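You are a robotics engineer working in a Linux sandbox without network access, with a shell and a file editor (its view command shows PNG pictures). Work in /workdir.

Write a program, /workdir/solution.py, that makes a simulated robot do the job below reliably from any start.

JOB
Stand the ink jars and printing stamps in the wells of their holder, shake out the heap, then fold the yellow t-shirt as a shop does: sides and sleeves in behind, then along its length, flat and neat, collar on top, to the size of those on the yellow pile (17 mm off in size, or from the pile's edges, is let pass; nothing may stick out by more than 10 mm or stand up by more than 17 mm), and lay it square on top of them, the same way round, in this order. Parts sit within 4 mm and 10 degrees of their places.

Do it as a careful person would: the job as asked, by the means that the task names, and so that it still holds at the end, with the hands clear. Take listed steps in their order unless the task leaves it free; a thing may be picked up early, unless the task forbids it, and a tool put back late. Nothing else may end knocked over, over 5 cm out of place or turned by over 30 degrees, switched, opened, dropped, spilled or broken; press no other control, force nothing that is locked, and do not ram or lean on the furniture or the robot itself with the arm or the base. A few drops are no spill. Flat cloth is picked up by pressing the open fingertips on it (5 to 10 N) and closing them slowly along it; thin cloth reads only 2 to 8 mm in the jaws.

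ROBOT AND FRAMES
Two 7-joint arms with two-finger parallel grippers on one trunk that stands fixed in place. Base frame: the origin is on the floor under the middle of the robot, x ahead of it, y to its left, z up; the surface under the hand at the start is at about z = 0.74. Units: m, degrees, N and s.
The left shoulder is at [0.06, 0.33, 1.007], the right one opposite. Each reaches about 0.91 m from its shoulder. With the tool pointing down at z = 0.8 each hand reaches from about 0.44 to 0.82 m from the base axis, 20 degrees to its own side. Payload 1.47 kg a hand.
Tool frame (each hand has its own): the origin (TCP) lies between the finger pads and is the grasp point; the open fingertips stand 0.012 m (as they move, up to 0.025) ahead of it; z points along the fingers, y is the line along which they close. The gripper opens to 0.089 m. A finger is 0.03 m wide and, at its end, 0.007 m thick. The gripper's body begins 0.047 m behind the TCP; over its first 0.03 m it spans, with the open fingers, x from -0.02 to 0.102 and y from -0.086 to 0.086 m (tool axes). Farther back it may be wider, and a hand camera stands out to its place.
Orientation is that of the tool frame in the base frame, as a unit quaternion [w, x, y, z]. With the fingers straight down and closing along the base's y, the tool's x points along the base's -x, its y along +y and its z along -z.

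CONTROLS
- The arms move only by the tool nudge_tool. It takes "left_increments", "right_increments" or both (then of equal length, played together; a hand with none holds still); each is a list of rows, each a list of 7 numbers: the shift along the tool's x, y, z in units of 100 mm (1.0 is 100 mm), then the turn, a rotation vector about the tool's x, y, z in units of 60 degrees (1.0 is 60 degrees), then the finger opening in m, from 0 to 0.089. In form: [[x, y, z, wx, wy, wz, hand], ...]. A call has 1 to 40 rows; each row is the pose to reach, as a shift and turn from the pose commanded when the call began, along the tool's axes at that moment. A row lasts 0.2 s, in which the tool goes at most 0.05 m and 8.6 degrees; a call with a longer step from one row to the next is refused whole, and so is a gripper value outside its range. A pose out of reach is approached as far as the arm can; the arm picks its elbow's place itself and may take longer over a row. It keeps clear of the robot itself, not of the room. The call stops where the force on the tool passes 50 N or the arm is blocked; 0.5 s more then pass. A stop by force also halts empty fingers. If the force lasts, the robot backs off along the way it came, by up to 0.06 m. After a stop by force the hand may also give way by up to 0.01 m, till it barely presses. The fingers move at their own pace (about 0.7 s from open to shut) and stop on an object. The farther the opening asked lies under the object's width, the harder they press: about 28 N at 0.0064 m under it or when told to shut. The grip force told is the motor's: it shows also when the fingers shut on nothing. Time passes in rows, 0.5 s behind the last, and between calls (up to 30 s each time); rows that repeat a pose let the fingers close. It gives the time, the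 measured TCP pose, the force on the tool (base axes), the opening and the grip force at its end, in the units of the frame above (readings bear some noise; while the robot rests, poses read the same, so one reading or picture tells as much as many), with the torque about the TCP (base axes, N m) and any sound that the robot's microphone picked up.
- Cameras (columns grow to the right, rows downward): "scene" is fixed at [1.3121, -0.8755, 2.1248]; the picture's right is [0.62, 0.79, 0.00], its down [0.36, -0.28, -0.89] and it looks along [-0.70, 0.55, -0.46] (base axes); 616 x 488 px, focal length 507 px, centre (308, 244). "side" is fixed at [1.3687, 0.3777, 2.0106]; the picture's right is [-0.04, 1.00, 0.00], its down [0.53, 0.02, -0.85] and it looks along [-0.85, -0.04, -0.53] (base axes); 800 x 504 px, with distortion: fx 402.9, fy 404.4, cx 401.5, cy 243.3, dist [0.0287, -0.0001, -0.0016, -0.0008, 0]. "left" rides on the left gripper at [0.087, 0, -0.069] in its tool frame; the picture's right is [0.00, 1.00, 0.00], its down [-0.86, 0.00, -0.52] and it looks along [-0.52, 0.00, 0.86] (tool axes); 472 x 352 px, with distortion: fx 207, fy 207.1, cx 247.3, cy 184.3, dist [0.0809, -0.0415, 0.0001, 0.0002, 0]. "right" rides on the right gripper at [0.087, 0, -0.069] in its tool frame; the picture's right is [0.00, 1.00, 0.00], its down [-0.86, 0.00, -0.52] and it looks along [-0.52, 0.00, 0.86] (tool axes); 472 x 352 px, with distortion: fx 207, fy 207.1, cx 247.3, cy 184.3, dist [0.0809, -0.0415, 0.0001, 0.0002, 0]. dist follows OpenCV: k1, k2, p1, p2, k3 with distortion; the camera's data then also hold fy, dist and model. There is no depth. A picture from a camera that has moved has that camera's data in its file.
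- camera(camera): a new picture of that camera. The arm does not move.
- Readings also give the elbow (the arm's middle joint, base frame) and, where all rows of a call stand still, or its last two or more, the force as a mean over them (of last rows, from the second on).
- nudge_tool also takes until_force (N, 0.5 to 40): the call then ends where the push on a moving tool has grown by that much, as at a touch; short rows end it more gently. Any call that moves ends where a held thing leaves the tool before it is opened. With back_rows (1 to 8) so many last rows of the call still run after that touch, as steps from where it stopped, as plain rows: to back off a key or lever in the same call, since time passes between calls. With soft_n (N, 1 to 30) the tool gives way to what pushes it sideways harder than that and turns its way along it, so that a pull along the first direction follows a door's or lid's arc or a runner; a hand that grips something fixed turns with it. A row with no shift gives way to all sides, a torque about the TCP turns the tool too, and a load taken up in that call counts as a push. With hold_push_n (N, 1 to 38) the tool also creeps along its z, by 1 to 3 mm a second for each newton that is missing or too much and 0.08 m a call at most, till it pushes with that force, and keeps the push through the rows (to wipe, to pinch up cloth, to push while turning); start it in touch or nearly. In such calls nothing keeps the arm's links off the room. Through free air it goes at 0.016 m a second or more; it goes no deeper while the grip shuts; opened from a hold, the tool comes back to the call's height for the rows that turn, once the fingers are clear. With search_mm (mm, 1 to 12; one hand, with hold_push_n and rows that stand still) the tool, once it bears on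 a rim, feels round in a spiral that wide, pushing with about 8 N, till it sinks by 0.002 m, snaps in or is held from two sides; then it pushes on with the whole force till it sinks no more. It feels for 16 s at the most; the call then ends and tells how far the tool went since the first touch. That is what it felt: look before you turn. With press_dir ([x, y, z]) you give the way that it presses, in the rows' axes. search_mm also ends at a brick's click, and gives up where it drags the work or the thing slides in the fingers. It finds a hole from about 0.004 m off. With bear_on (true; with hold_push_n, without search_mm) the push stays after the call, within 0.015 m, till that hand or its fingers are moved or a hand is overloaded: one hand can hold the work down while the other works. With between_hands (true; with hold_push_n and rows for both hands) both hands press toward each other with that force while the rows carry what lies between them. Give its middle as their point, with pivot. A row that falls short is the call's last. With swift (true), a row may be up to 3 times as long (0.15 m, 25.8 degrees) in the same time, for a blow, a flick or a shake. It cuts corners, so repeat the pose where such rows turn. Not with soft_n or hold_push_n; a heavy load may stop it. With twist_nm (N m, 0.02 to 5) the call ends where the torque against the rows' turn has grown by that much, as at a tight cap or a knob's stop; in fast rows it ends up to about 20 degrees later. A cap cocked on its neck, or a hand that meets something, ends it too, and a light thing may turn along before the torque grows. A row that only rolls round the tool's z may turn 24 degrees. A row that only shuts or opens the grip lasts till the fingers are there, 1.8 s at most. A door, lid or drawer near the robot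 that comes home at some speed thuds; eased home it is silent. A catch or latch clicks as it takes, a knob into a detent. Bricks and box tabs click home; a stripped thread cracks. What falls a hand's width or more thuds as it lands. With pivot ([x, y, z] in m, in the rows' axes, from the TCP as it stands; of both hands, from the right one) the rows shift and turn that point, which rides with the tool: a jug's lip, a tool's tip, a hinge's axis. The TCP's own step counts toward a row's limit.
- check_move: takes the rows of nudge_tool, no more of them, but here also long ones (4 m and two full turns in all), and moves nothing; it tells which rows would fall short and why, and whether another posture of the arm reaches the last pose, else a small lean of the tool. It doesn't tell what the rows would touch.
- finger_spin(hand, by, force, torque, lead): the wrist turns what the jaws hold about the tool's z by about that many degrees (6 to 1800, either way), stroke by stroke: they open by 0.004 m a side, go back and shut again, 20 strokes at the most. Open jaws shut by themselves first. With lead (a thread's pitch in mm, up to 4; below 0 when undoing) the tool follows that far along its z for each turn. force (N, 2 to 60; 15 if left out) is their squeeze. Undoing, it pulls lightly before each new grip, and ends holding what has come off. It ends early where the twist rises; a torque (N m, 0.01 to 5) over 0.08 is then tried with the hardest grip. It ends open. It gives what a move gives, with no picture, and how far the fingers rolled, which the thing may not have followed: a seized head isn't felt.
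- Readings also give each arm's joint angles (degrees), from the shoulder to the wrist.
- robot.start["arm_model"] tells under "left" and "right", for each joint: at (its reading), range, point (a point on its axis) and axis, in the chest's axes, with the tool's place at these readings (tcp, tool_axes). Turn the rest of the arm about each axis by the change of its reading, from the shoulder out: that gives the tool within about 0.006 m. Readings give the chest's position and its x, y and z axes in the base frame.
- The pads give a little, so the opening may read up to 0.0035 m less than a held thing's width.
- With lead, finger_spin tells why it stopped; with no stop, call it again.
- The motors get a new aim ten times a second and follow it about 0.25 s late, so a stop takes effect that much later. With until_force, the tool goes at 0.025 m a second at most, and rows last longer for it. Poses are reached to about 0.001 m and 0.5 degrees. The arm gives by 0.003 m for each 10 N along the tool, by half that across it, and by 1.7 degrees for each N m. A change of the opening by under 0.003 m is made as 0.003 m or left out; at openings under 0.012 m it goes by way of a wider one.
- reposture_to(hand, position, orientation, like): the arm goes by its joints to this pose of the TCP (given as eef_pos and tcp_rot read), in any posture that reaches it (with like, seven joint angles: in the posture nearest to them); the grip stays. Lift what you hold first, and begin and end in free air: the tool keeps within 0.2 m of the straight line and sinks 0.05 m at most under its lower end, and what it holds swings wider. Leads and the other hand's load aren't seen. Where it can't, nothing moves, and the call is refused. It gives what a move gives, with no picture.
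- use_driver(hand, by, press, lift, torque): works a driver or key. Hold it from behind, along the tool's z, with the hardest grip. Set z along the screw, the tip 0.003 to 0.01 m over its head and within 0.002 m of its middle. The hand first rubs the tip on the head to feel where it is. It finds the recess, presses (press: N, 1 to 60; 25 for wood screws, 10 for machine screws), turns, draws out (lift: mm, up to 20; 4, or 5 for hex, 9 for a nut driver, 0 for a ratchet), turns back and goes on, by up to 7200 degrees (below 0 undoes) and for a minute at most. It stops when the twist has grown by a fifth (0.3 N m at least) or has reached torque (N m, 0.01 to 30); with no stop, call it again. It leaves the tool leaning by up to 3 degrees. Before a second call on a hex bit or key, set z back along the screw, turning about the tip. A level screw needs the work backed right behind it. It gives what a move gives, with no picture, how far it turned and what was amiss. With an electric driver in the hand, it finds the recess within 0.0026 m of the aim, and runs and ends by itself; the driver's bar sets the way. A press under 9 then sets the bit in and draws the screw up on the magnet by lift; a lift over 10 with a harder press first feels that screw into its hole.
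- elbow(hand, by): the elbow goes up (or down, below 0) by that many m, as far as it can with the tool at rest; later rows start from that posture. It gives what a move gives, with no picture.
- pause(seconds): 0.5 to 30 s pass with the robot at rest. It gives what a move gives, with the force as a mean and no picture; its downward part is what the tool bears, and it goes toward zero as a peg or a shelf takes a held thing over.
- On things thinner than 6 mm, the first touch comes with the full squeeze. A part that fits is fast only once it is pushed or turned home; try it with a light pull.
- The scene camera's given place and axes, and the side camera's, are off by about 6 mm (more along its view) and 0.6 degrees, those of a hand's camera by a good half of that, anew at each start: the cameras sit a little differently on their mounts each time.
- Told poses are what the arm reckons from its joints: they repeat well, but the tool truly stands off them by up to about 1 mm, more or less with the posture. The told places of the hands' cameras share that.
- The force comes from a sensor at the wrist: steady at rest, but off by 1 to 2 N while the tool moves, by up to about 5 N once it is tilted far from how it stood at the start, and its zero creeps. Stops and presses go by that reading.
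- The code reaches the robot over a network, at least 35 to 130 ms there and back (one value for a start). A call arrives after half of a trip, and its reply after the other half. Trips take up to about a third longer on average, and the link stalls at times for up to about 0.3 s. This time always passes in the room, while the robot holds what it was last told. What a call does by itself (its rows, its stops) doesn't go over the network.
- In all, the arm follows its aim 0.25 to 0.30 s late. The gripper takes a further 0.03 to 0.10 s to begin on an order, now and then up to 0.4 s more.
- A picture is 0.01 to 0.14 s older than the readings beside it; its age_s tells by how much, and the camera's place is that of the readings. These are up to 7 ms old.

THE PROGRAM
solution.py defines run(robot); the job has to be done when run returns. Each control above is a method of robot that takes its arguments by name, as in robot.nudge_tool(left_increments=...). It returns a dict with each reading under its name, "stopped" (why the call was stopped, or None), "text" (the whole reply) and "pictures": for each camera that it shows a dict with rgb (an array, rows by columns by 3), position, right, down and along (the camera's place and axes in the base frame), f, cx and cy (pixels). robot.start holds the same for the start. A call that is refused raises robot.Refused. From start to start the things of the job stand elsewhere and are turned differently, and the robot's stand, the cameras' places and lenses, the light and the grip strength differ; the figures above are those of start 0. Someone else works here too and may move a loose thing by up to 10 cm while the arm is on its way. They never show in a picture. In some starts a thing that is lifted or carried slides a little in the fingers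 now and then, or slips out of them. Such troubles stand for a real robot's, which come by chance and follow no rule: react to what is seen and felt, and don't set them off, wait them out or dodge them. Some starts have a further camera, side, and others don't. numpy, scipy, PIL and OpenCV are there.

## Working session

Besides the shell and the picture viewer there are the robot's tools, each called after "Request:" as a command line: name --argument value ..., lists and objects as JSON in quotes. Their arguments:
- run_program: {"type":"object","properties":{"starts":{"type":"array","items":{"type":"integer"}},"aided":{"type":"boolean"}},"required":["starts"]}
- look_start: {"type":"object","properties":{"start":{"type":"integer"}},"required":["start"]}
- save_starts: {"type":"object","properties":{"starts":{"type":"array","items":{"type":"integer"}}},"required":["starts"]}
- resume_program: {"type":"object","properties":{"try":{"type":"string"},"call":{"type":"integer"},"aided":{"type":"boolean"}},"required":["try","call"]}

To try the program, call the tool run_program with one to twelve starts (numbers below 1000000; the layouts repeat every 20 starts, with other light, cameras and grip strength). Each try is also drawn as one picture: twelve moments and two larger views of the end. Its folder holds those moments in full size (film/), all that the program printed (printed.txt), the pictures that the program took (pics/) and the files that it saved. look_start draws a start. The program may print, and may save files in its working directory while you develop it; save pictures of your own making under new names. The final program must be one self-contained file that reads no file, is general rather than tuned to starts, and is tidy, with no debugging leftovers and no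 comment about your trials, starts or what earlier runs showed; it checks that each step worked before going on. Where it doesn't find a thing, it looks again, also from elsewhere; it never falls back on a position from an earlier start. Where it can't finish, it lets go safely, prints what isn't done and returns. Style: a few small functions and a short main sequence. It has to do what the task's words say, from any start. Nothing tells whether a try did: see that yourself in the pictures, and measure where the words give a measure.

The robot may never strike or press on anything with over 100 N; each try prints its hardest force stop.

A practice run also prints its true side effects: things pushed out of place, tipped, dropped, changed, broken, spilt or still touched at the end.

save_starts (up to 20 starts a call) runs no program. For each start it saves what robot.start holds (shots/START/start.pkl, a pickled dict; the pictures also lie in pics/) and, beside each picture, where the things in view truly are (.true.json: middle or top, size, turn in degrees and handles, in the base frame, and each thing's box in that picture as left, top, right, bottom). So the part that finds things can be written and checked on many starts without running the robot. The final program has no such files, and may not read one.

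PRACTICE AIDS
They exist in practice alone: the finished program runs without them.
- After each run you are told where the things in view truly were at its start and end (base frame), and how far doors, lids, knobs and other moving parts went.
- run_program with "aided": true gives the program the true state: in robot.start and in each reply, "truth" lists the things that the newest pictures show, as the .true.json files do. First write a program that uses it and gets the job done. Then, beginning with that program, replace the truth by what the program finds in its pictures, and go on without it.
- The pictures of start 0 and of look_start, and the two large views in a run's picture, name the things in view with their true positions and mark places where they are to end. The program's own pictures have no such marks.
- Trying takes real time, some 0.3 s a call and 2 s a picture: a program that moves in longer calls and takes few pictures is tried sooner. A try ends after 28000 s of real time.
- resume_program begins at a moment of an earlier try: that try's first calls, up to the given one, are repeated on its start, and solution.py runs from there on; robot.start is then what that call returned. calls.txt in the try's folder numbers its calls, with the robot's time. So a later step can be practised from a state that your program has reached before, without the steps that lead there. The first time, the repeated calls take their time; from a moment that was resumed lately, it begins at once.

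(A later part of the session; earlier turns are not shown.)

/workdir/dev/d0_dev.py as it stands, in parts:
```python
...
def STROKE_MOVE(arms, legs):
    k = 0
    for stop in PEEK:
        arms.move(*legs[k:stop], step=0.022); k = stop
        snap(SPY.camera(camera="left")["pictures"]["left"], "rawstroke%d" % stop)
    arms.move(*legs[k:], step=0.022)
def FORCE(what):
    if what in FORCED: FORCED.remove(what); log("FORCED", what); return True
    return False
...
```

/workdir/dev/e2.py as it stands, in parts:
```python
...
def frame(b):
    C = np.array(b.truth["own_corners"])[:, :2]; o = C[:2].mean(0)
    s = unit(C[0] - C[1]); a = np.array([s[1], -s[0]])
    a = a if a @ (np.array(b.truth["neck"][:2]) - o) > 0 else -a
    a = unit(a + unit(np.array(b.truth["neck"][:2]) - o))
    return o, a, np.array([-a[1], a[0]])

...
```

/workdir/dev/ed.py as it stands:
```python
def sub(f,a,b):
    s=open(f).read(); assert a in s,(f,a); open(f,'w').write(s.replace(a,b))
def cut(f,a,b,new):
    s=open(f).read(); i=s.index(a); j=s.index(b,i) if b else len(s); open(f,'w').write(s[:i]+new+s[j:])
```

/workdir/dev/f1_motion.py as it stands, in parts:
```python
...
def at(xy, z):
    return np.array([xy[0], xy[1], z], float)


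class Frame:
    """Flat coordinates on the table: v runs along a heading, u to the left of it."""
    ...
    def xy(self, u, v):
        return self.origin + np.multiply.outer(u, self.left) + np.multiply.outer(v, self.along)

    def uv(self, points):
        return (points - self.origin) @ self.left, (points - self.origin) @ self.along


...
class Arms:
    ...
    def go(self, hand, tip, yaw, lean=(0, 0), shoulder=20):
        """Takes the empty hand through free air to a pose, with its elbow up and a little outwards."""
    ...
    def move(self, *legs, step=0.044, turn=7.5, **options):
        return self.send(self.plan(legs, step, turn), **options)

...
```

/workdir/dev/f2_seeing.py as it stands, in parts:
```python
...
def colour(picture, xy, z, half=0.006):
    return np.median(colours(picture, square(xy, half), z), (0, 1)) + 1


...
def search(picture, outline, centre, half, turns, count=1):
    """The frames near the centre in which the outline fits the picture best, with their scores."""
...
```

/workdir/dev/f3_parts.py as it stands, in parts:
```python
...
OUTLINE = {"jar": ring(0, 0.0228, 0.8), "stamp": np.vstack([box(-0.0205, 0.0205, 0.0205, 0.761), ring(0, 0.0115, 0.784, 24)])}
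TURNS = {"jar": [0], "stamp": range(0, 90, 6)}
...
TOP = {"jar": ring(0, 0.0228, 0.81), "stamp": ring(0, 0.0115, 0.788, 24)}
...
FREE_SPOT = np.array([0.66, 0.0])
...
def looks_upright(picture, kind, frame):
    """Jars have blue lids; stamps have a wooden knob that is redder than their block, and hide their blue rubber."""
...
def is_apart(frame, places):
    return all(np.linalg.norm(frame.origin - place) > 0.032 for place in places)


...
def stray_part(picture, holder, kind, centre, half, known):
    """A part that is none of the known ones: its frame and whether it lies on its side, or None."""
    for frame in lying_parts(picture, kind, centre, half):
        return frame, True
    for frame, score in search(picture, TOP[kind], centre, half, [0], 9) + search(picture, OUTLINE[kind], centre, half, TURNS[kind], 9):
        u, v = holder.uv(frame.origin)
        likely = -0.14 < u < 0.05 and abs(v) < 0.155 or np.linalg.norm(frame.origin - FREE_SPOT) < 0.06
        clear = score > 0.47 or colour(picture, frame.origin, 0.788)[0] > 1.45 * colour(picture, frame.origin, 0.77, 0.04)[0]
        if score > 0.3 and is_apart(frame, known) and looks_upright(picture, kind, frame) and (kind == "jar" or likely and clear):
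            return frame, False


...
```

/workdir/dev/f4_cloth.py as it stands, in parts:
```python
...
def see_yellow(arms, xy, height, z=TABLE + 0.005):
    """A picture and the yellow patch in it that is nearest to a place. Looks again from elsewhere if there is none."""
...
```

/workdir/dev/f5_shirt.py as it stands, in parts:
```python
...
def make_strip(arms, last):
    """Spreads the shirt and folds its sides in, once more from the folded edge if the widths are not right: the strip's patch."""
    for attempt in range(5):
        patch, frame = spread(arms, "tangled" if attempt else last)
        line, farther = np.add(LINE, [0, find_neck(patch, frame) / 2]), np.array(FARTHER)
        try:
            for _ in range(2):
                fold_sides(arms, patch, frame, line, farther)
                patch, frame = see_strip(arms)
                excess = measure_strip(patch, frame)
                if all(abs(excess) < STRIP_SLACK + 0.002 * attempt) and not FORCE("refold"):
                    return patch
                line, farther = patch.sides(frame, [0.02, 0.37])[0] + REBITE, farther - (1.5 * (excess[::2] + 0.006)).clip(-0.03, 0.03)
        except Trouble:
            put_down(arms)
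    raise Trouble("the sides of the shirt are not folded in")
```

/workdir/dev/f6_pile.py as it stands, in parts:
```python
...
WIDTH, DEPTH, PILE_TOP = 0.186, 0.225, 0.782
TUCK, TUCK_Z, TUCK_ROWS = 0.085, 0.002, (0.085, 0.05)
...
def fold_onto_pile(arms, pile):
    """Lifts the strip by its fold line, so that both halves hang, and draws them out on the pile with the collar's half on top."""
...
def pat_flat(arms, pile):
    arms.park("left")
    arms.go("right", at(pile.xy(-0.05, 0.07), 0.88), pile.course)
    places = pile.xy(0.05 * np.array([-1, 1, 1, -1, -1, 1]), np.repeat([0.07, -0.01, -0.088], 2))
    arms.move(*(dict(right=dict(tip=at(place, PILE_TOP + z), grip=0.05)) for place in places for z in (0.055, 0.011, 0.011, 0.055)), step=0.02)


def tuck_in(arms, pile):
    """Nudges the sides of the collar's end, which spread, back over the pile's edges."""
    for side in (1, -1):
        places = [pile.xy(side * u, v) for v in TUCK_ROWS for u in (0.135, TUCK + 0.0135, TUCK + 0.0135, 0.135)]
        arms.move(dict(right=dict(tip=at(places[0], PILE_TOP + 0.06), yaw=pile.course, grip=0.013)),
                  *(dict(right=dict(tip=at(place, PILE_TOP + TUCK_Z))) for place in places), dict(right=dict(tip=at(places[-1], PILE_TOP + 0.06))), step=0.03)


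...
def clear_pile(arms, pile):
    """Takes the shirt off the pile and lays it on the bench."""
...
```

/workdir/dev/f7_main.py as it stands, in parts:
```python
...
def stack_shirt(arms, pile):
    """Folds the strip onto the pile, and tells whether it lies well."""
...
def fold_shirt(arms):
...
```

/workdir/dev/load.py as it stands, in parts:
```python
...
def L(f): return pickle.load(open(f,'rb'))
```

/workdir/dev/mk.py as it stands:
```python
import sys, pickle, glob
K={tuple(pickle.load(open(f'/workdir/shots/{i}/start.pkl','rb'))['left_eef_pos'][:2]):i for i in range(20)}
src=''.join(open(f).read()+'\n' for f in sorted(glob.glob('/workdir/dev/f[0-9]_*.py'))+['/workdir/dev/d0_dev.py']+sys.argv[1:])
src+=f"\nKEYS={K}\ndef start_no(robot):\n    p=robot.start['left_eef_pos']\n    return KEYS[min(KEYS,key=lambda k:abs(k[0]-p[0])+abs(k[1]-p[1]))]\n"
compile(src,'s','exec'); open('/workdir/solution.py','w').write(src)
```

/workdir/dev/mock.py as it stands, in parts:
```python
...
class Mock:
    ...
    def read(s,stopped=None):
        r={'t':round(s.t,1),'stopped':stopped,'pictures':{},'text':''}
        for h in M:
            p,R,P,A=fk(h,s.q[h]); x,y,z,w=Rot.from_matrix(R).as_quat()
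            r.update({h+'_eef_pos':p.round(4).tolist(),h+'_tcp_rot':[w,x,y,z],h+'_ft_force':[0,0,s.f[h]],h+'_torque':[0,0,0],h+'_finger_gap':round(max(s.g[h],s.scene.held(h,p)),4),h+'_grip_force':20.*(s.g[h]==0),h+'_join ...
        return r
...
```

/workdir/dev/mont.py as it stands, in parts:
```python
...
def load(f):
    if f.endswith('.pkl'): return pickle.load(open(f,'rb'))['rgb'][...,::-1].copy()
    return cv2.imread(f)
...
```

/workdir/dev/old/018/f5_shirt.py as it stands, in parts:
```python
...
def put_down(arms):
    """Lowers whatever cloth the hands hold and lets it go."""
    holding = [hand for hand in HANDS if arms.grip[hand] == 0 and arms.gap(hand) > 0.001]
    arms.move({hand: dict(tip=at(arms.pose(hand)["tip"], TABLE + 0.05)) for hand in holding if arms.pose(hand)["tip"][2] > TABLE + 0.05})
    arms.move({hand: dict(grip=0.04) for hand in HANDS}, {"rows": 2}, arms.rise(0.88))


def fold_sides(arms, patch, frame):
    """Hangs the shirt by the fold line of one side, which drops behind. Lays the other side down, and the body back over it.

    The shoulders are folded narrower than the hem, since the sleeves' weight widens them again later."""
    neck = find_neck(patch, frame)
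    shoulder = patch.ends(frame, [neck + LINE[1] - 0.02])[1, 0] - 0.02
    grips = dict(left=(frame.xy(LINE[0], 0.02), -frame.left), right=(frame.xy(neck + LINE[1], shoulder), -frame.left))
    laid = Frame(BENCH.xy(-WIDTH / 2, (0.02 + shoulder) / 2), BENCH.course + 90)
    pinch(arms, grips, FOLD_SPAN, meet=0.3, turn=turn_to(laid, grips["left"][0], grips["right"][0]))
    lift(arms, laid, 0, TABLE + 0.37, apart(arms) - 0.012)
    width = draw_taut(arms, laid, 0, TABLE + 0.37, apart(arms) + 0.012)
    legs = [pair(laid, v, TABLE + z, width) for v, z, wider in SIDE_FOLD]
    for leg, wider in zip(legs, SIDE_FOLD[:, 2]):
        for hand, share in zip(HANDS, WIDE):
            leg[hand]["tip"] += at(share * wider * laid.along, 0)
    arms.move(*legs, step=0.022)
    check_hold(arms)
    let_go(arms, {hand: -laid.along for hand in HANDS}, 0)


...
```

```bash
cd /workdir/dev; cat f6_pile.py f7_main.py d0_dev.py e15.py e16.py t9.py ed.py; cat m5.py
```

```text
# ---------------------------------------------------------------- the pile
# Only the right hand reaches the pile where it stands, and the shirt needs two: the pile is slid near, and back afterwards.
# Its frame has its origin in its middle and runs towards the collar.

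WIDTH, DEPTH, PILE_TOP = 0.186, 0.225, 0.782
TUCK, TUCK_Z, TUCK_ROWS = 0.085, 0.002, (0.085, 0.05)
PILE_AREA = np.array([0.55, -0.66])
SPAN, INSET, DROP, PULL, TIP, FOLD, SKEW = 0.058, 0.022, 0.014, 0.04, 12, 0.224, -0.8


def see_pile(arms, xy, course=None):
    """The pile's frame. Without a course that is about right, the notch of the neck tells which way round it lies."""
    for _ in range(2):
        patch = see_yellow(arms, xy, 1.04, PILE_TOP - 0.008)[1]
        if np.linalg.norm(patch.centre - xy) < 0.05:
            break
        xy = patch.centre
    centre, size, angle = cv2.minAreaRect(patch.rim)
    if abs(np.sort(size) - [WIDTH, DEPTH]).max() > 0.06:
        raise Trouble("the pile is not to be told from other cloth")
    angle += 90 * (size[1] > size[0])
    if course is None:
        course = wrap(max(angle, angle + 180, key=lambda way: patch.distance(centre + ray(way) * max(size) / 2)))
    return Frame(centre + 0.003 * ray(course), course + wrap(angle - course, 180))


def arc(start, way, length, turn):
    """The frames through which the pile goes along a circle that starts off that many degrees left of its course."""
    frames = [start]
    for _ in range(10):
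        frames.append(Frame(frames[-1].origin + ray(frames[-1].course + way + turn / 20) * length / 10, frames[-1].course + turn / 10))
    return frames


def place_beside(pile, strip):
    """The end of the push to its left that brings the pile beside the strip and within both hands' reach."""
    outline = box(-DEPTH / 2, DEPTH / 2, WIDTH / 2, 0)[::5]

    def cost(end):
        reach = np.linalg.norm(end.xy(np.full(2, 0.07), np.array([0.15, -0.15])) - SHOULDER["left"][:2], axis=1).max()
        room = strip.distance(end.xy(outline[:, 1], outline[:, 0])).min()
        return 10 * max(reach - 0.765, 0) + 30 * max(0.05 - room, 0) + 10 * max(0.475 - end.origin[0], 0) - end.origin[1] + abs(end.course - 15) / 200

    return min((arc(pile, 90, length, turn)[-1] for length in np.arange(0.14, 0.5, 0.01) for turn in range(-40, 71, 5) if abs(turn) < 210 * length), key=cost)


def push_pile(arms, pile, goal, slant):
    """Pushes the pile along a circle, with both fingers low on its side. They close up when the hand has to lean sideways."""
    distance = np.linalg.norm(goal.origin - pile.origin)
    turn = np.clip(wrap(goal.course - pile.course), -240 * distance, 240 * distance)
    off = wrap(heading(goal.origin - pile.origin) - pile.course - turn / 2)
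    way = 90 * round(off / 90)
    frames = arc(pile, way, distance / np.sinc(turn / 360), turn)
    frames = [Frame(frame.origin + share * (goal.origin - frames[-1].origin), frame.course + way) for frame, share in zip(frames, np.linspace(0, 1, 11))]
    half, aside = (WIDTH if way % 180 else DEPTH) / 2 + 0.015, np.clip(-0.009 * np.radians(turn) / distance, -0.025, 0.025)
    yaw = nearest_yaw("right", pile.origin, frames[0].course + 180) - frames[0].course

    def behind(frame, gap=0.0, z=0.003):
        tip = at(frame.xy(aside, -half - gap), TABLE + z)
        lean = lean_to_reach("right", tip, slant * frame.along)
        return dict(tip=tip, yaw=yaw + frame.course, lean=lean, grip=np.clip(0.42 / max(abs(lean @ frame.left), 1), 0.02, OPEN))

    arms.go("right", *(behind(frames[0], 0.02, 0.14)[key] for key in ("tip", "yaw", "lean")))
    arms.move(dict(right=behind(frames[0], 0.02, 0.075)), {})
    if arms.move(dict(right=behind(frames[0], 0.018, 0.012)), until_force=6):
        raise Trouble("the fingers met something beside the pile")
    arms.move(dict(right=behind(frames[0], 0.01, 0.006), step=0.008),
              *(dict(right=behind(frame, z=0.003 + 0.002 * (frame is frames[0]))) for frame in frames), step=0.02)
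    arms.move(dict(right=behind(frames[-1], 0.012, 0.01)), dict(right=behind(frames[-1], 0.02, 0.14)))


def slide_pile(arms, pile, goal, slant):
    """Pushes the pile until it is seen at the goal: its new frame."""
    for _ in range(4):
        try:
            push_pile(arms, pile, goal, slant)
            pile = goal
        except Trouble:
            put_down(arms)
            pile = min(pile, goal, key=lambda frame: np.linalg.norm(frame.origin - arms.pose("right")["tip"][:2]))
        pile = see_pile(arms, pile.origin, pile.course)
        if np.linalg.norm(pile.origin - goal.origin) < 0.035:
            return pile
    raise Trouble("the pile does not go where it is pushed")


def fold_onto_pile(arms, pile):
    """Lifts the strip by its fold line, so that both halves hang, and draws them out on the pile with the collar's half on top."""
    patch, frame = see_strip(arms)
    fold = patch.ends(frame, np.arange(-0.07, 0.07, 0.005))[1].max() - FOLD
    right, left = patch.sides(frame, [fold])[:, 0]
    half = max((left - right) / 2 - INSET, 0.068)
    grips = [(frame.xy((left + right) / 2 + side * half, fold - SPAN / 2), frame.along) for side in (1, -1)]
    pinch(arms, share_out(grips), SPAN, meet=0.5, leans={hand: -SIDE[hand] * 8 * frame.left for hand in HANDS}, yaw=heading(-across(frame)))
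    check_hold(arms, 0.0055)
    laid, width = Frame(pile.xy(0.001, SPAN / 2 - 0.119), pile.course + SKEW), apart(arms)
    lift(arms, frame, fold, PILE_TOP + 0.24, width)
    lift(arms, laid, 0.2 + PULL, PILE_TOP + 0.24, width)
    legs = [pair(laid, v, PILE_TOP + z, width) for v, z in ((0.2 + PULL, 0.2 - PULL / 2), (0.13 + PULL / 2, 0.15), (0.05 + PULL * 0.7, 0.06), (0.01 + PULL / 2, 0.027), (0, DROP))]
    for leg in legs[-2:]:
        for hand in HANDS:
            leg[hand]["lean"] = leg[hand]["lean"] + TIP * laid.along
    arms.move({"rows": 3}, *legs, step=0.022)
    check_hold(arms)
    let_go(arms, {hand: -laid.along for hand in HANDS}, 0)


def pat_flat(arms, pile):
    arms.park("left")
    arms.go("right", at(pile.xy(-0.05, 0.07), 0.88), pile.course)
    places = pile.xy(0.05 * np.array([-1, 1, 1, -1, -1, 1]), np.repeat([0.07, -0.01, -0.088], 2))
    arms.move(*(dict(right=dict(tip=at(place, PILE_TOP + z), grip=0.05)) for place in places for z in (0.055, 0.011, 0.011, 0.055)), step=0.02)


def tuck_in(arms, pile):
    """Nudges the sides of the collar's end, which spread, back over the pile's edges."""
    for side in (1, -1):
        places = [pile.xy(side * u, v) for v in TUCK_ROWS for u in (0.135, TUCK + 0.0135, TUCK + 0.0135, 0.135)]
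        arms.move(dict(right=dict(tip=at(places[0], PILE_TOP + 0.06), yaw=pile.course, grip=0.013)),
                  *(dict(right=dict(tip=at(place, PILE_TOP + TUCK_Z))) for place in places), dict(right=dict(tip=at(places[-1], PILE_TOP + 0.06))), step=0.03)


def lies_square(arms, pile):
    """Seen from right above each side, the outline of shirt and pile together is hardly larger than the pile's."""
    views = [pile.uv(see_yellow(arms, pile.xy(side * 0.1, 0.03), 1.04, PILE_TOP + 0.008)[1].points) for side in (1, -1)]
    left, right, v = views[0][0].max(), -views[1][0].min(), views[0][1]
    LOG("square", np.round([left, right, v.min(), v.max()], 3))
    return max(left, right) < 0.115 and left + right < 0.213 and abs(v).max() < 0.134 and np.ptp(v) < 0.25 and not FORCE("redo")


def clear_pile(arms, pile):
    """Takes the shirt off the pile and lays it on the bench."""
    for v in (0.02, -0.02, 0.05):
        patch = see_yellow(arms, pile.origin, 1.2)[1]
        end = patch.points[np.linalg.norm(patch.points - pile.origin, axis=1).argmax()]
        grip, base = (end_grip(patch, end), TABLE) if np.linalg.norm(end - pile.origin) > 0.2 else ((pile.xy(0, v), pile.along), PILE_TOP)
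        try:
            return pull_out(arms, grip, Frame((0.25, -0.005), 0), base)
        except Trouble:
            put_down(arms)

# ---------------------------------------------------------------- the job

def fill_holder(arms):
    arms.park("right")
    seat_parts(arms, calibrate(arms, find_holder(arms)))


def stack_shirt(arms, pile):
    """Folds the strip onto the pile, and tells whether it lies well."""
    try:
        fold_onto_pile(arms, pile)
        pat_flat(arms, pile)
        return lies_square(arms, pile)
    except Trouble:
        put_down(arms)
        return False


def fold_shirt(arms):
    home = None
    for attempts_left in (2, 1, 0):
        strip = make_strip(arms, "heaped" if home is None else "tangled")
        pile = see_pile(arms, PILE_AREA)
        home = home or pile
        pile = slide_pile(arms, pile, place_beside(pile, strip), 4)
        done = stack_shirt(arms, pile)
        if attempts_left and not done:
            clear_pile(arms, pile)
        slide_pile(arms, pile, home, 12)
        if done:
            return
    raise Trouble("it does not lie square")


def run(robot):
    arms = Arms(robot)
    for step, undone in ((fill_holder, "The jars and stamps are not all in their wells"), (fold_shirt, "The shirt is not folded on the pile in its place")):
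        try:
            step(arms)
        except (Trouble, robot.Refused) as trouble:
            print(f"{undone}: {trouble}.")
            put_down(arms)

import pickle, time, traceback, sys
def log(*a):
    with open("log.txt", "a") as f: print(*a, file=f)
class Spy:
    def __init__(s, robot):
        s.r, s.start, s.Refused, s.k, s.n, s.truth, s.all, s.t0 = robot, robot.start, robot.Refused, 0, 0, None, None, time.time()
        global SPY; SPY = s
    def __getattr__(s, name):
        def call(**kw):
            t = time.time(); r = getattr(s.r, name)(**kw); s.k += 1
            if name == "camera":
                s.all = r.get("truth"); s.truth = None
                for x in r.get("truth") or []:
                    if x["name"] == "yellow t-shirt": s.truth = x
                return r
            hs = [h for h in HANDS if h + "_increments" in kw or kw.get("hand") == h]; s.t = r.get("t")
            log(f"  [{s.k} {time.time()-t:.0f}s t={r.get('t')} {(r.get('stopped') or '')[:70]}]", " ".join(f"{h[0].upper()}{np.round(r[h+'_eef_pos'],4).tolist()} g{r[h+'_finger_gap']} F{r[h+'_ft_force']} T{r[h+'_torque']} q{np.round(r[h+'_joint angles']).astype(int).tolist()}".replace(", ", ",") for h in hs))
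            if any(w in r.get("text", "") for w in ("short", "reach", "thud", "left the")): log("  TEXT", " ".join(r["text"].split())[:260])
            return r
        return call
def snap(p, name):
    SPY.n += 1; q = dict(p, call=SPY.k, all=SPY.all)
    if SPY.truth: q["truth"] = SPY.truth
    log("SNAP", SPY.n, name, "call", SPY.k, SPY.truth and SPY.truth["top_z"], "t", getattr(SPY, "t", 0), "real", round(time.time() - SPY.t0))
    pickle.dump(q, open(f"shot_{SPY.n:03d}_{name}.pkl", "wb")); return p
LAST = ["start"]
def show(x):
    if isinstance(x, Frame): return "F(%.4f,%.4f,%.1f)" % (*x.origin, x.course)
    if isinstance(x, (tuple, list)): return "(" + ",".join(map(show, x[:3])) + ")"
    if isinstance(x, (float, np.ndarray)): return str(np.round(x, 4))
    return "patch" if isinstance(x, Patch) else str(x)
def trace(name, label=None):
    f = globals()[name]
    def g(*a, **k):
        try: r = f(*a, **k)
        except Trouble as e: log("TROUBLE", name, SPY.k, e); LAST[0] = "bad" + (label or ""); raise
        if r is not None or not label: log(name, show(r))
        if label: LAST[0] = label
        return r
    globals()[name] = g
for n_ in ("find_hem", "is_face_up", "lies_open", "draw_taut", "place_beside", "see_pile", "see_strip", "measure_strip", "lies_square", "lower_into", "calibrate", "aim_stamp", "put_down", "find_stray", "fetch_stray"): trace(n_)
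for n_, l_ in dict(shake_out="A", lay_by_hem="B", fold_sides="S", fold_onto_pile="P", push_pile="push", seat="part", clear_pile="clear", untangle="U").items(): trace(n_, l_)
FORCED = []; LOG = log; PEEK = []
def STROKE_MOVE(arms, legs):
    k = 0
    for stop in PEEK:
        arms.move(*legs[k:stop], step=0.022); k = stop
        snap(SPY.camera(camera="left")["pictures"]["left"], "rawstroke%d" % stop)
    arms.move(*legs[k:], step=0.022)
def FORCE(what):
    if what in FORCED: FORCED.remove(what); log("FORCED", what); return True
    return False
_picture = Arms.picture
def picture_(arms, hand):
    p = _picture(arms, hand)
    return snap(p, ("raw" if hand == "left" else "") + LAST[0])
Arms.picture = picture_
def stereo(arms, xy, name, height=1.0):
    xy = np.asarray(xy)
    arms.move(arms.rise(0.88), dict(right=dict(grip=OPEN))); arms.park("left")
    arms.go("right", at(xy + [-0.03, 0.04], height), 0, (25, 0), shoulder=-20)
    a = _picture(arms, "right")
    arms.move(dict(right=dict(tip=at(xy + [-0.03, -0.04], height))))
    b = _picture(arms, "right")
    snap(dict(b, mate=a), name); return b
def fixed(name):
    try: snap(SPY.camera(camera="side")["pictures"]["side"], "raw" + name)
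    except SPY.Refused: pass
def HOOK(arms, name):
    for c in ("side", "left", "right"):
        try: snap(SPY.camera(camera=c)["pictures"][c], "raw" + name + c)
        except SPY.Refused: pass
job = run
def run(robot):
    spy = Spy(robot)
    try: body(spy, start_no(robot))
    except Exception as e:
        log(traceback.format_exc()); print("EXC", repr(e)[:150])
DROPS = {0: [("jar", .205), ("stamp", .208)], 1: [("jar", .212), ("stamp", .2)], 2: [("jar", .235), ("stamp", .235)], 3: [("jar", .238), ("stamp", .205)],
         4: [("jar", .21), ("stamp", .24)], 5: [("jar", .2), ("stamp", .21)], 6: [("jar", .196), ("stamp", .195)], 7: [("jar", .232), ("stamp", .203)],
         8: [("jar", .258), ("stamp", .243)], 9: [("jar", .208), ("stamp", .255)], 10: [("jar", .243), ("stamp", .211)], 11: [("jar", .203), ("stamp", .23)]}
def body(spy, n):
    todo = list(DROPS[n]); seen = {"jar": 0, "stamp": 0}
    tp = take_part
    def take_(arms, kind, part, yaw):
        tp(arms, kind, part, yaw); seen[kind] += 1
        d = [t for t in todo if t[0] == kind]
        if d and seen[kind] > n % (3 if kind == "jar" else 2):
            todo.remove(d[0]); y = d[0][1]; h = GRIP_HEIGHT[kind] + 0.035; x = part.origin[0] + 0.004 * (n % 3 - 1)
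            x = max(x, 0.324)
            arms.move(dict(left=dict(tip=at(part.origin, h))), dict(left=dict(tip=[x, y, h], yaw=yaw + 12 * (n % 4 - 1.5))), step=0.03)
            arms.move(dict(left=dict(grip=GRIP_WIDTH[kind] + 0.02)), {})
            log("DROP", kind, y); raise Trouble("forced drop")
    globals()["take_part"] = take_
    sp = find_stray
    def sp_(arms, holder, kind, *a):
        log("truth", [(np.round(x["centre"], 3).tolist(), x["tilt"]) for x in SPY.all or [] if x["name"].endswith(kind) and (x["tilt"] > 3 or x["centre"][1] > 0.15 and x["centre"][2] not in (0.781, 0.773) or x["centre"][1] < 0.1)])
        return sp(arms, holder, kind, *a)
    globals()["find_stray"] = sp_
    globals()["fold_shirt"] = lambda arms: None
    job(spy)
DROPS = {0: [("jar", .205), ("stamp", .208)], 1: [("jar", .212), ("stamp", .2)], 2: [("jar", .235), ("stamp", .235)], 3: [("jar", .238), ("stamp", .205)],
         4: [("jar", .21), ("stamp", .24)], 5: [("jar", .2), ("stamp", .21)], 6: [("jar", .196), ("stamp", .195)], 7: [("jar", .232), ("stamp", .203)],
         8: [("jar", .258), ("stamp", .243)], 9: [("jar", .208), ("stamp", .255)], 10: [("jar", .243), ("stamp", .211)], 11: [("jar", .203), ("stamp", .23)]}
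def body(spy, n):
    todo = list(DROPS[n]); seen = {"jar": 0, "stamp": 0}
    tp = take_part
    def take_(arms, kind, part, yaw):
        tp(arms, kind, part, yaw); seen[kind] += 1
        d = [t for t in todo if t[0] == kind]
        if d and seen[kind] > n % (3 if kind == "jar" else 2):
            todo.remove(d[0]); y = d[0][1]; h = GRIP_HEIGHT[kind] + 0.035; x = part.origin[0] + 0.004 * (n % 3 - 1)
            x = max(x, 0.324)
            arms.move(dict(left=dict(tip=at(part.origin, h))), dict(left=dict(tip=[x, y, h], yaw=yaw + 12 * (n % 4 - 1.5))), step=0.03)
            arms.move(dict(left=dict(grip=GRIP_WIDTH[kind] + 0.02)), {})
            log("DROP", kind, y); raise Trouble("forced drop")
    globals()["take_part"] = take_
    sp = find_stray
    def sp_(arms, holder, kind, *a):
        log("truth", [(np.round(x["centre"], 3).tolist(), x["tilt"]) for x in SPY.all or [] if x["name"].endswith(kind) and (x["tilt"] > 3 or x["centre"][1] > 0.15 and x["centre"][2] not in (0.781, 0.773) or x["centre"][1] < 0.1)])
        return sp(arms, holder, kind, *a)
    globals()["find_stray"] = sp_
    globals().update([dict(), dict(TUCK=0.075), dict(TUCK=0.08, TUCK_Z=-0.004, TUCK_ROWS=(0.09, 0.06, 0.03))][n % 3])
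    ls = lies_square
    def ls_(arms, pile):
        ls(arms, pile)
        stereo(arms, pile.origin, "before", 0.98)
        arms.go("right", at(pile.xy(0.1, 0.07), 0.88), pile.course)
        tuck_in(arms, pile); LAST[0] = "T"
        ls(arms, pile)
        stereo(arms, pile.origin, "after", 0.98)
        return True
    globals()["lies_square"] = ls_
    so = shake_out
    def so_(*a):
        if time.time() - spy.t0 > 2600: raise SystemError("time")
        return so(*a)
    globals()["shake_out"] = so_
    job(spy)
exec(open('/workdir/dev/load.py').read())
from multiprocessing import Pool
def one(f):
    p=L(f); out=[]
    if not p.get('all') or p['position'][2]<0.98 or p['along'][2]>-0.9: return out
    c=p['position'][:2]; T=[x for x in p['all'] if x['name'][-3:] in('jar','amp')]
    H=[x for x in p['all'] if x['name']=='ink holder']
    if not H: return out
    h=Frame(H[0]['centre'][:2],H[0]['yaw']+90); main=np.linalg.norm(c-h.xy(-0.058,0))<0.012
    for kind in ('jar','stamp'):
        K=[x for x in T if x['name'].endswith(kind)]
        seated=lambda x: x['tilt']<3 and abs(h.uv(np.array(x['centre'][:2]))[0])<0.004 and x['centre'][2]<(0.784 if 'jar' in x['name'] else 0.776)
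        onboard=lambda x: x['tilt']<3 and -0.14<h.uv(np.array(x['centre'][:2]))[0]<-0.05
        if main:
            hit=set()
            for fr in loose_parts(p,h,kind):
                m=[i for i,x in enumerate(K) if np.linalg.norm(x['centre'][:2]-fr.origin)<0.006 and x['tilt']<3]; hit|=set(m)
                out.append(('loose',kind,'TP' if m else 'FP',f[-36:],np.round(fr.origin,3).tolist()))
            out+=[('loose',kind,'FN',f[-36:],x['centre']) for i,x in enumerate(K) if onboard(x) and i not in hit]
            for v in WELLS[kind]:
                t=any(seated(x) and np.linalg.norm(x['centre'][:2]-h.xy(0,v))<0.005 for x in K); g=is_filled(p,h,kind,v)
                out.append(('filled',kind,('T' if t==g else 'F')+('P' if g else 'N'),f[-36:],v))
        known=[np.array(x['centre'][:2]) for x in T if seated(x) or onboard(x)]
        S=[x for x in K if not(seated(x) or onboard(x)) and np.linalg.norm(x['centre'][:2]-c)<0.16]
        r=stray_part(p,h,kind,c,0.2,known)
        if r:
            ok=any(np.linalg.norm(x['centre'][:2]-r[0].origin)<0.025 and (x['tilt']>20)==r[1] for x in K)
            out.append(('stray%d'%r[1],kind,'TP' if ok else 'FP',f[-36:],np.round(r[0].origin,3).tolist(),[(x['centre'],x['tilt']) for x in S]))
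        elif S: out.append(('stray%d'%(S[0]['tilt']>20),kind,'FN',f[-36:],c.round(2),[(x['centre'],x['tilt']) for x in S]))
    return out
if __name__=='__main__':
    fs=sum((sorted(glob.glob(f'/workdir/runs/{r}_*/shot*raw*.pkl')) for r in sys.argv[2:]),[])[::int(sys.argv[1])]
    R=sum(Pool(2).map(one,fs),[])
    for key in sorted({x[:3] for x in R}):
        r=[x for x in R if x[:3]==key]; print(*key,len(r))
        if key[2][0]=='F':
            for x in r[::max(1,len(r)//4)][:5]: print('   ',*x[3:])
def sub(f,a,b):
    s=open(f).read(); assert a in s,(f,a); open(f,'w').write(s.replace(a,b))
def cut(f,a,b,new):
    s=open(f).read(); i=s.index(a); j=s.index(b,i) if b else len(s); open(f,'w').write(s[:i]+new+s[j:])
import sys,os; sys.path[:0]=['/workdir/dev','/workdir']
from mock import *
import solution as S
os.makedirs('/tmp/m',exist_ok=True); os.chdir('/tmp/m')
def place(P,o,head,z=0.745):
    a=base.ray(head); s=base.ray(head+90); return np.array([[*(np.array(o)+u*s+v*a),z] for u,v in P])
half=[(.155,0),(.155,.26),(.20,.245),(.245,.337),(.16,.385),(.05,.425),(.02,.41)]
full=half+[(-u,v) for u,v in half[::-1]]
Ash=[(.155,0),(.155,.245),(.25,.26),(.25,.3),(-.25,.3),(-.25,.26),(-.155,.245),(-.155,0)]
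PILE=[(.092,-.11),(.092,.095),(.05,.11),(0,.095),(-.05,.11),(-.092,.095),(-.092,-.11)]
PILES=[(.643,-.699,-16),(.593,-.759,-1),(.489,-.662,-22),(.657,-.641,-12),(.529,-.639,28),(.594,-.614,-31),(.449,-.675,-18),(.657,-.69,18),(.556,-.661,32),(.69,-.718,-16),(.45,-.6,14),(.596,-.623,-28),(.69,-.61,-31),(.451,-.678,-16),(.46,-.76,34)]
class Sc:
    def __init__(s,k): s.k=k; s.shakes=0; s.st='heap'; s.pile=S.Frame(PILES[k][:2],PILES[k][2]); s.up=k%2==0
    def held(s,h,p): return .007
    def show(s):
        if S.LAST[0] in 'ABFSP': s.st=S.LAST[0]
        st=s.st; B=S.BENCH
        P,o,hd={'heap':([(0,0),(.09,.11),(0,.24),(-.1,.1)],(.385,-.255),121),'A':(Ash,(.56,-.2),180) if s.k%2==0 or s.shakes<2 else (Ash,(.33,-.19),0),'B':(full,(.705,-.154),190) if s.k%2==0 else (full,(.27,-.109),-10),
          'F':([(min(u,.094),w) for u,w in full],B.origin,B.course),'S':([(np.clip(u,-.094,.094),w) for u,w in full],B.origin,B.course),'P':(PILE,s.pile.origin,s.pile.course)}[st]
        return [(place(P,o,hd),(150,115,25)),(place(PILE,s.pile.origin,s.pile.course,0.775),(150,115,25))],[]
S.calibrate=S.find_holder=S.seat_parts=lambda *a:None
S.is_face_up=lambda *a: sc.up or sc.shakes>1
_so=S.shake_out
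def so(*a): r=_so(*a); sc.shakes+=1; return r
S.shake_out=so
S.HOOK=lambda *a:0
_pp=S.push_pile
def pp(arms,a,b,s): _pp(arms,a,b,s); sc.pile=b; print('  push',S.show(a),S.show(b))
S.push_pile=pp
S.STRIP_SLACK=np.array([.05,.05,.05]); S.VARS={}
for k in map(int,sys.argv[1:]):
    print('case',k); open('log.txt','w'); sc=Sc(k); m=Mock([2,7,10][k%3],sc); S.run(m); print('  time',round(m.t)); os.system(r'grep -A12 -e Trace log.txt | grep -v "^  \[" ; grep -e TROUBLE log.txt')
```

```bash
cd /workdir/dev; cat load.py | head -30; cat > t10.py <<'EOF'
exec(open('/workdir/dev/load.py').read())
from multiprocessing import Pool
def one(f):
    p=L(f); out=[]
    if not p.get('all') or p['position'][2]<0.98 or p['along'][2]>-0.9: return out
    c=p['position'][:2]; T=[x for x in p['all'] if x['name'][-3:] in('jar','amp')]
    H=[x for x in p['all'] if x['name']=='ink holder']
    if not H: return out
    h=Frame(H[0]['centre'][:2],H[0]['yaw']+90); kind='stamp'
    K=[x for x in T if x['name'].endswith(kind)]
    seated=lambda x: x['tilt']<3 and abs(h.uv(np.array(x['centre'][:2]))[0])<0.004 and x['centre'][2]<(0.784 if 'jar' in x['name'] else 0.776)
    onboard=lambda x: x['tilt']<3 and -0.14<h.uv(np.array(x['centre'][:2]))[0]<-0.05
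    known=[np.array(x['centre'][:2]) for x in T if x['name'].endswith('jar')]
    for src,fits in (('top',search(p,TOP[kind],c,0.2,[0],9)),('out',search(p,OUTLINE[kind],c,0.2,TURNS[kind],9))):
        for fr,score in fits:
            u,v=h.uv(fr.origin)
            likely=-0.14<u<0.05 and abs(v)<0.155 or np.linalg.norm(fr.origin-FREE_SPOT)<0.06
            if score>0.3 and likely and is_apart(fr,known) and looks_upright(p,kind,fr):
                br=colour(p,fr.origin,0.788)[0]/colour(p,fr.origin,0.77,0.04)[0]
                m=[x for x in K if np.linalg.norm(x['centre'][:2]-fr.origin)<0.025]
                cls='none' if not m else 'lying' if m[0]['tilt']>20 else 'seated' if seated(m[0]) else 'board' if onboard(m[0]) else 'stray'
                ringsc=search(p,TOP[kind],fr.origin,0.016,[0],1)[0][1] 
                out.append((src,cls,score,br,u,v,ringsc))
    return out
if __name__=='__main__':
    fs=sum((sorted(glob.glob(f'/workdir/runs/{r}_*/shot*raw*.pkl')) for r in sys.argv[2:]),[])[::int(sys.argv[1])]
    R=sum(Pool(2).map(one,fs),[]); pickle.dump(R,open('/tmp/t10.pkl','wb'))
    for key in sorted({x[:2] for x in R}):
        r=np.array([x[2:] for x in R if x[:2]==key]); print(*key,len(r),'score',np.percentile(r[:,0],[0,10,50,90,100]).round(2),'br',np.percentile(r[:,1],[0,10,50,90,100]).round(2))
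EOF
python3 mk.py e16.py; time python3 t10.py 2 021 022
```

```text
import glob,pickle,sys,time,os
for f in sorted(glob.glob('/workdir/dev/f[0-9]_*.py')): exec(compile(open(f).read(),f,'exec'))
def L(f): return pickle.load(open(f,'rb'))
out board 380 score [0.33 0.41 0.47 0.54 0.62] br [1.05 1.18 1.35 1.5  2.35]
out lying 50 score [0.3  0.31 0.34 0.41 0.48] br [0.73 0.86 0.96 1.16 1.24]
out none 212 score [0.3  0.31 0.35 0.46 0.54] br [0.32 0.8  1.06 1.51 3.23]
out seated 265 score [0.3  0.5  0.56 0.63 0.71] br [1.29 1.62 1.67 1.9  2.7 ]
out stray 56 score [0.3  0.45 0.5  0.55 0.65] br [1.51 1.71 1.76 1.91 2.05]
top board 357 score [0.31 0.37 0.44 0.53 0.62] br [0.93 1.18 1.33 1.46 2.21]
top lying 55 score [0.32 0.35 0.48 0.58 0.6 ] br [0.76 0.92 1.02 1.12 1.68]
top none 199 score [0.3  0.31 0.34 0.4  0.51] br [0.74 0.94 1.13 1.52 2.43]
top seated 257 score [0.32 0.43 0.48 0.55 0.69] br [1.12 1.63 1.68 1.9  2.65]
top stray 63 score [0.3  0.31 0.36 0.56 0.64] br [1.45 1.69 1.79 2.04 2.28]
real	0m24.167s
user	0m45.029s
sys	0m0.912s
```

```bash
cd /workdir/dev; python3 - <<'EOF'
import pickle, numpy as np
R=pickle.load(open('/tmp/t10.pkl','rb'))
for x in R:
    if x[1]=='none' and (x[2]>0.47 or x[3]>1.45): print(x[0],np.round(x[2:],3))
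print('stray')
for x in [x for x in R if x[1]=='stray'][::6]: print(x[0],np.round(x[2:],3))
EOF
```

```text
out [ 0.488  0.925 -0.002  0.065  0.358]
out [0.473 0.84  0.    0.063 0.328]
top [ 0.359  2.394 -0.027 -0.084  0.359]
out [ 0.302  1.617 -0.021 -0.138  0.342]
top [ 0.303  2.435 -0.102  0.038  0.309]
top [ 0.311  1.917 -0.1    0.049  0.311]
out [ 0.369  1.82  -0.101  0.038  0.317]
top [ 0.309  1.581 -0.023 -0.026  0.309]
out [ 0.323  1.625 -0.134  0.125  0.336]
out [0.494 0.922 0.001 0.064 0.372]
out [ 0.487  1.016 -0.013  0.064  0.368]
out [ 0.491  1.067 -0.013  0.064  0.362]
out [ 0.474  0.951 -0.012  0.066  0.505]
out [ 0.368  1.83  -0.029  0.13   0.386]
top [ 0.322  1.666 -0.025 -0.132  0.428]
out [ 0.38   1.796 -0.127 -0.031  0.221]
out [ 0.309  1.607 -0.129 -0.032  0.246]
out [ 0.338  1.6   -0.096  0.139  0.276]
out [ 0.354  1.505 -0.097  0.138  0.356]
out [0.481 0.842 0.007 0.119 0.41 ]
out [ 0.543  0.871 -0.001  0.122  0.356]
out [ 0.5    0.8   -0.004  0.124  0.457]
out [ 0.473  1.    -0.013  0.065  0.372]
out [ 0.49   0.92  -0.004  0.064  0.348]
out [ 0.343  1.498 -0.026 -0.021  0.416]
out [ 0.32   2.27  -0.127 -0.026  0.339]
top [ 0.324  1.702 -0.213  0.175  0.324]
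top [ 0.427  1.535 -0.022 -0.023  0.427]
top [ 0.376  1.856 -0.212  0.177  0.35 ]
out [ 0.371  1.551 -0.024 -0.025  0.426]
top [ 0.359  1.534 -0.024 -0.025  0.359]
top [ 0.434  1.501 -0.024 -0.021  0.434]
top [ 0.307  1.879 -0.216  0.175  0.378]
out [ 0.324  1.545 -0.024 -0.025  0.427]
top [ 0.374  1.453 -0.023 -0.023  0.374]
out [ 0.327  1.91  -0.135  0.102  0.182]
out [ 0.321  1.828 -0.079  0.102  0.387]
top [ 0.314  1.504 -0.023 -0.024  0.314]
out [ 0.338  1.741 -0.131  0.141  0.274]
top [ 0.311  1.467 -0.024 -0.026  0.316]
out [ 0.349  1.613 -0.078  0.102  0.367]
out [ 0.312  1.515 -0.08   0.101  0.326]
top [ 0.303  1.524 -0.227  0.177  0.258]
out [ 0.34   1.694 -0.124  0.02   0.294]
top [ 0.457  1.513 -0.028  0.102  0.457]
top [ 0.51   1.068 -0.006  0.114  0.51 ]
top [ 0.386  1.526 -0.024  0.036  0.386]
top [ 0.3    1.477 -0.058 -0.116  0.312]
top [ 0.326  1.627 -0.129  0.125  0.326]
top [ 0.324  2.041 -0.067 -0.115  0.345]
out [ 0.307  1.548 -0.127  0.125  0.326]
out [ 0.34   1.756 -0.126  0.142  0.285]
out [ 0.308  1.487 -0.124  0.127  0.288]
out [ 0.322  1.467 -0.136  0.103  0.232]
top [ 0.502  1.149 -0.014  0.112  0.502]
top [ 0.301  1.567 -0.089  0.009  0.302]
out [ 0.33   3.235  0.006 -0.023  0.336]
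top [3.530e-01 2.099e+00 2.000e-03 3.400e-02 4.240e-01]
out [0.472 0.984 0.004 0.064 0.347]
out [0.472 0.821 0.006 0.12  0.399]
out [ 0.314  1.495 -0.067  0.127  0.347]
top [ 0.339  1.827 -0.12  -0.024  0.339]
top [ 0.319  1.845 -0.118 -0.025  0.319]
top [ 0.381  1.465 -0.123  0.125  0.381]
out [ 0.348  1.465 -0.123  0.125  0.381]
out [ 3.420e-01  1.494e+00 -1.000e-03 -1.420e-01  3.400e-01]
out [ 0.32   2.065 -0.126 -0.003  0.316]
top [ 0.322  1.826 -0.117 -0.026  0.322]
top [ 0.358  1.589 -0.139  0.068  0.358]
out [ 0.479  0.933 -0.     0.072  0.359]
out [ 0.305  1.615 -0.078  0.103  0.373]
out [ 0.366  1.632 -0.124  0.107  0.294]
out [ 0.49   0.92  -0.004  0.064  0.348]
top [ 0.335  1.458 -0.023 -0.025  0.335]
stray
top [ 0.568  2.139 -0.01   0.138  0.568]
out [ 0.397  1.748 -0.011  0.142  0.516]
out [ 0.48   1.764 -0.031  0.078  0.392]
out [ 0.468  1.801 -0.241  0.185  0.556]
top [ 0.311  1.921 -0.237  0.183  0.588]
top [ 0.566  1.833 -0.24   0.189  0.554]
out [ 0.48   1.751 -0.014  0.079  0.401]
out [ 0.473  1.824 -0.002  0.08   0.492]
out [ 0.511  1.758 -0.245  0.197  0.355]
top [ 0.343  1.705 -0.245  0.205  0.343]
top [ 0.358  1.453 -0.251  0.219  0.358]
out [ 0.549  1.744 -0.246  0.195  0.343]
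top [ 0.311  2.055 -0.236  0.185  0.575]
out [ 0.5    1.731 -0.246  0.187  0.36 ]
out [ 0.504  1.969 -0.24   0.178  0.651]
out [ 0.498  1.738 -0.245  0.181  0.382]
out [ 0.51   1.754 -0.243  0.178  0.333]
top [ 0.562  2.021 -0.237  0.167  0.562]
top [ 0.317  1.794 -0.234  0.184  0.629]
out [ 0.466  1.836 -0.003  0.083  0.456]
```

```bash
cd /workdir/dev; python3 - <<'EOF'
from ed import *
sub('f3_parts.py','clear = score > 0.47 or colour(picture, frame.origin, 0.788)[0] > 1.45 * colour(picture, frame.origin, 0.77, 0.04)[0]','clear = score > 0.42 and colour(picture, frame.origin, 0.788)[0] > 1.15 * colour(picture, frame.origin, 0.77, 0.04)[0]')
EOF
python3 t9.py 2 021 022 | cut -c1-200; grep -h square ../runs/022_*/log.txt | grep -v lies | paste - - ; ls ../runs | tail -14
```

```text
filled jar TN 377
filled jar TP 226
filled stamp FP 3
    s/021_start2/shot_014_rawbadpart.pkl 0.0662
    s/021_start3/shot_017_rawbadpart.pkl 0.12
    s/022_start4/shot_009_rawbadpart.pkl 0.0662
filled stamp TN 282
filled stamp TP 117
loose jar TP 297
loose stamp FN 1
    runs/022_start2/shot_040_rawpart.pkl [0.482, 0.216, 0.767]
loose stamp FP 5
    /021_start11/shot_009_rawbadpart.pkl [0.409, 0.118]
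    runs/022_start3/shot_023_rawpart.pkl [0.523, 0.182]
    runs/022_start3/shot_033_rawpart.pkl [0.524, 0.183]
    s/022_start3/shot_083_rawbadpart.pkl [0.524, 0.182]
    s/022_start3/shot_085_rawbadpart.pkl [0.523, 0.188]
loose stamp TP 224
stray0 jar FP 18
    s/021_start0/shot_014_rawbadpart.pkl [0.61, 0.034] []
    s/021_start3/shot_007_rawbadpart.pkl [0.402, 0.268] [([0.391, 0.256, 0.787], 53)]
    s/022_start2/shot_024_rawbadpart.pkl [0.432, 0.267] [([0.441, 0.255, 0.787], 43)]
    s/022_start5/shot_073_rawbadpart.pkl [0.633, 0.04] []
    /runs/022_start7/shot_052_rawbad.pkl [0.445, 0.215] []
stray0 jar TP 15
stray0 stamp FP 4
    runs/022_start0/shot_047_rawpart.pkl [0.417, 0.224] []
    /runs/022_start0/shot_053_rawbad.pkl [0.419, 0.222] []
    /runs/022_start0/shot_057_rawbad.pkl [0.413, 0.219] []
    /022_start10/shot_016_rawbadpart.pkl [0.542, 0.218] []
stray0 stamp TP 55
stray1 jar FN 11
    s/022_start5/shot_081_rawbadpart.pkl [ 0.7 -0. ] [([0.699, -0.002, 0.762], 89)]
    /runs/022_start7/shot_042_rawbad.pkl [0.46 0.25] [([0.447, 0.256, 0.787], 59)]
    /runs/022_start7/shot_046_rawbad.pkl [0.44 0.21] [([0.447, 0.256, 0.787], 59)]
    /runs/022_start7/shot_058_rawbad.pkl [0.43 0.17] [([0.447, 0.256, 0.787], 59)]
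    /runs/022_start7/shot_064_rawbad.pkl [0.43 0.17] [([0.447, 0.256, 0.787], 59)]
stray1 jar TP 128
stray1 stamp FN 40
    s/021_start0/shot_028_rawbadpart.pkl [0.56 0.04] [([0.511, 0.16, 0.763], 112)]
    runs/021_start11/shot_055_rawbad.pkl [0.56 0.04] [([0.521, 0.17, 0.765], 90)]
    runs/022_start3/shot_023_rawpart.pkl [0.43 0.2 ] [([0.519, 0.192, 0.774], 39)]
    s/022_start3/shot_059_rawbadpart.pkl [0.43 0.2 ] [([0.521, 0.191, 0.774], 37)]
stray1 stamp FP 3
    runs/022_start1/shot_063_rawpart.pkl [0.426, 0.236] []
    s/022_start3/shot_065_rawbadpart.pkl [0.419, 0.247] []
    s/022_start5/shot_029_rawbadpart.pkl [0.327, 0.182] []
stray1 stamp TP 79
square [ 0.093  0.101 -0.123  0.119]	square [ 0.093  0.096 -0.123  0.121]
square [ 0.096  0.098 -0.121  0.117]	square [ 0.092  0.092 -0.121  0.117]
square [ 0.095  0.103 -0.116  0.117]	square [ 0.092  0.093 -0.115  0.117]
square [ 0.101  0.097 -0.122  0.114]	square [ 0.109  0.091 -0.136  0.101]
square [ 0.096  0.1   -0.117  0.121]	square [ 0.106  0.09  -0.131  0.111]
square [ 0.092  0.102 -0.117  0.117]	square [ 0.092  0.095 -0.116  0.118]
square [ 0.096  0.096 -0.117  0.121]	square [ 0.104  0.087 -0.127  0.113]
square [ 0.098  0.108 -0.118  0.115]	square [ 0.098  0.098 -0.118  0.116]
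square [ 0.095  0.096 -0.121  0.112]	square [ 0.093  0.093 -0.121  0.112]
square [ 0.111  0.097 -0.119  0.116]	square [ 0.119  0.086 -0.133  0.103]
square [ 0.102  0.095 -0.118  0.11 ]	square [ 0.096  0.092 -0.117  0.112]
021_start8
021_start9
022_start0
022_start1
022_start10
022_start11
022_start2
022_start3
022_start4
022_start5
022_start6
022_start7
022_start8
022_start9
```

```bash
cd /workdir/dev; mkdir -p old/022b; cp f*.py d0_dev.py old/022b/; python3 - <<'EOF'
from ed import *
sub('f5_shirt.py','    STROKE_MOVE(arms, legs)\n','    arms.move(*legs, step=0.022)\n')
sub('f5_shirt.py',' and not FORCE("refold"):',':')
sub('f6_pile.py','TUCK, TUCK_Z, TUCK_ROWS = 0.085, 0.002, (0.085, 0.05)\n','')
cut('f6_pile.py','def tuck_in(','def clear_pile(','''def tuck_in(arms, pile, side):
    """Nudges one side of the collar's end, which tends to spread, back over the pile's edge."""
    places = [pile.xy(side * u, v) for v in (0.085, 0.05) for u in (0.138, 0.1005, 0.1005, 0.138)]
    arms.go("right", at(places[0], 0.88), pile.course)
    arms.move(dict(right=dict(tip=at(places[0], PILE_TOP + 0.05), grip=0.013)), *(dict(right=dict(tip=at(place, PILE_TOP + 0.002))) for place in places),
              dict(right=dict(tip=at(places[-1], 0.88))), step=0.03)


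def measure_stack(arms, pile):
    """How far shirt and pile together reach out to the left, to the right, at the fold and at the collar, seen from right above each side."""
    (left, v), (right, _) = (pile.uv(see_yellow(arms, pile.xy(side * 0.1, 0.03), 1.04, PILE_TOP + 0.008)[1].points) for side in (1, -1))
    return np.array([left.max(), -right.min(), -v.min(), v.max()])


''')
cut('f7_main.py','def stack_shirt(','def fold_shirt(','''def stack_shirt(arms, pile, slack):
    """Folds the strip onto the pile and neatens it. Tells whether it then reaches no farther than the slack beyond the pile."""
    try:
        fold_onto_pile(arms, pile)
        pat_flat(arms, pile)
        reach = measure_stack(arms, pile)
        wide = [side for side, far in zip((1, -1), reach) if 0.1015 < far < 0.122]
        for side in wide:
            tuck_in(arms, pile, side)
        if wide:
            pat_flat(arms, pile)
            reach = measure_stack(arms, pile)
        beyond = reach.reshape(2, 2) - [[WIDTH / 2], [DEPTH / 2 + 0.004]]
        return beyond.max() < slack and beyond.sum(1).max() < slack + 0.004
    except Trouble:
        put_down(arms)
        return False


''')
sub('f7_main.py','''    for attempts_left in (2, 1, 0):''','''    for slack in (0.016, 0.018, 0.02):''')
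sub('f7_main.py','done = stack_shirt(arms, pile)\n        if attempts_left and not done:','done = stack_shirt(arms, pile, slack)\n        if slack < 0.02 and not done:')
sub('d0_dev.py','"lies_square"','"measure_stack", "stack_shirt"')
sub('d0_dev.py','untangle="U"','untangle="U", tuck_in="T"')
EOF
cat f7_main.py; grep -n "hand" ../runs/022_start1/printed.txt | head; ls ../runs/022_start1 | grep -v shot_
```

```text
# ---------------------------------------------------------------- the job

def fill_holder(arms):
    arms.park("right")
    seat_parts(arms, calibrate(arms, find_holder(arms)))


def stack_shirt(arms, pile, slack):
    """Folds the strip onto the pile and neatens it. Tells whether it then reaches no farther than the slack beyond the pile."""
    try:
        fold_onto_pile(arms, pile)
        pat_flat(arms, pile)
        reach = measure_stack(arms, pile)
        wide = [side for side, far in zip((1, -1), reach) if 0.1015 < far < 0.122]
        for side in wide:
            tuck_in(arms, pile, side)
        if wide:
            pat_flat(arms, pile)
            reach = measure_stack(arms, pile)
        beyond = reach.reshape(2, 2) - [[WIDTH / 2], [DEPTH / 2 + 0.004]]
        return beyond.max() < slack and beyond.sum(1).max() < slack + 0.004
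    except Trouble:
        put_down(arms)
        return False


def fold_shirt(arms):
    home = None
    for slack in (0.016, 0.018, 0.02):
        strip = make_strip(arms, "heaped" if home is None else "tangled")
        pile = see_pile(arms, PILE_AREA)
        home = home or pile
        pile = slide_pile(arms, pile, place_beside(pile, strip), 4)
        done = stack_shirt(arms, pile, slack)
        if slack < 0.02 and not done:
            clear_pile(arms, pile)
        slide_pile(arms, pile, home, 12)
        if done:
            return
    raise Trouble("it does not lie square")


def run(robot):
    arms = Arms(robot)
    for step, undone in ((fill_holder, "The jars and stamps are not all in their wells"), (fold_shirt, "The shirt is not folded on the pile in its place")):
        try:
            step(arms)
        except (Trouble, robot.Refused) as trouble:
            print(f"{undone}: {trouble}.")
            put_down(arms)
calls.txt
film
film.png
log.txt
pics
printed.txt
solution.py
```

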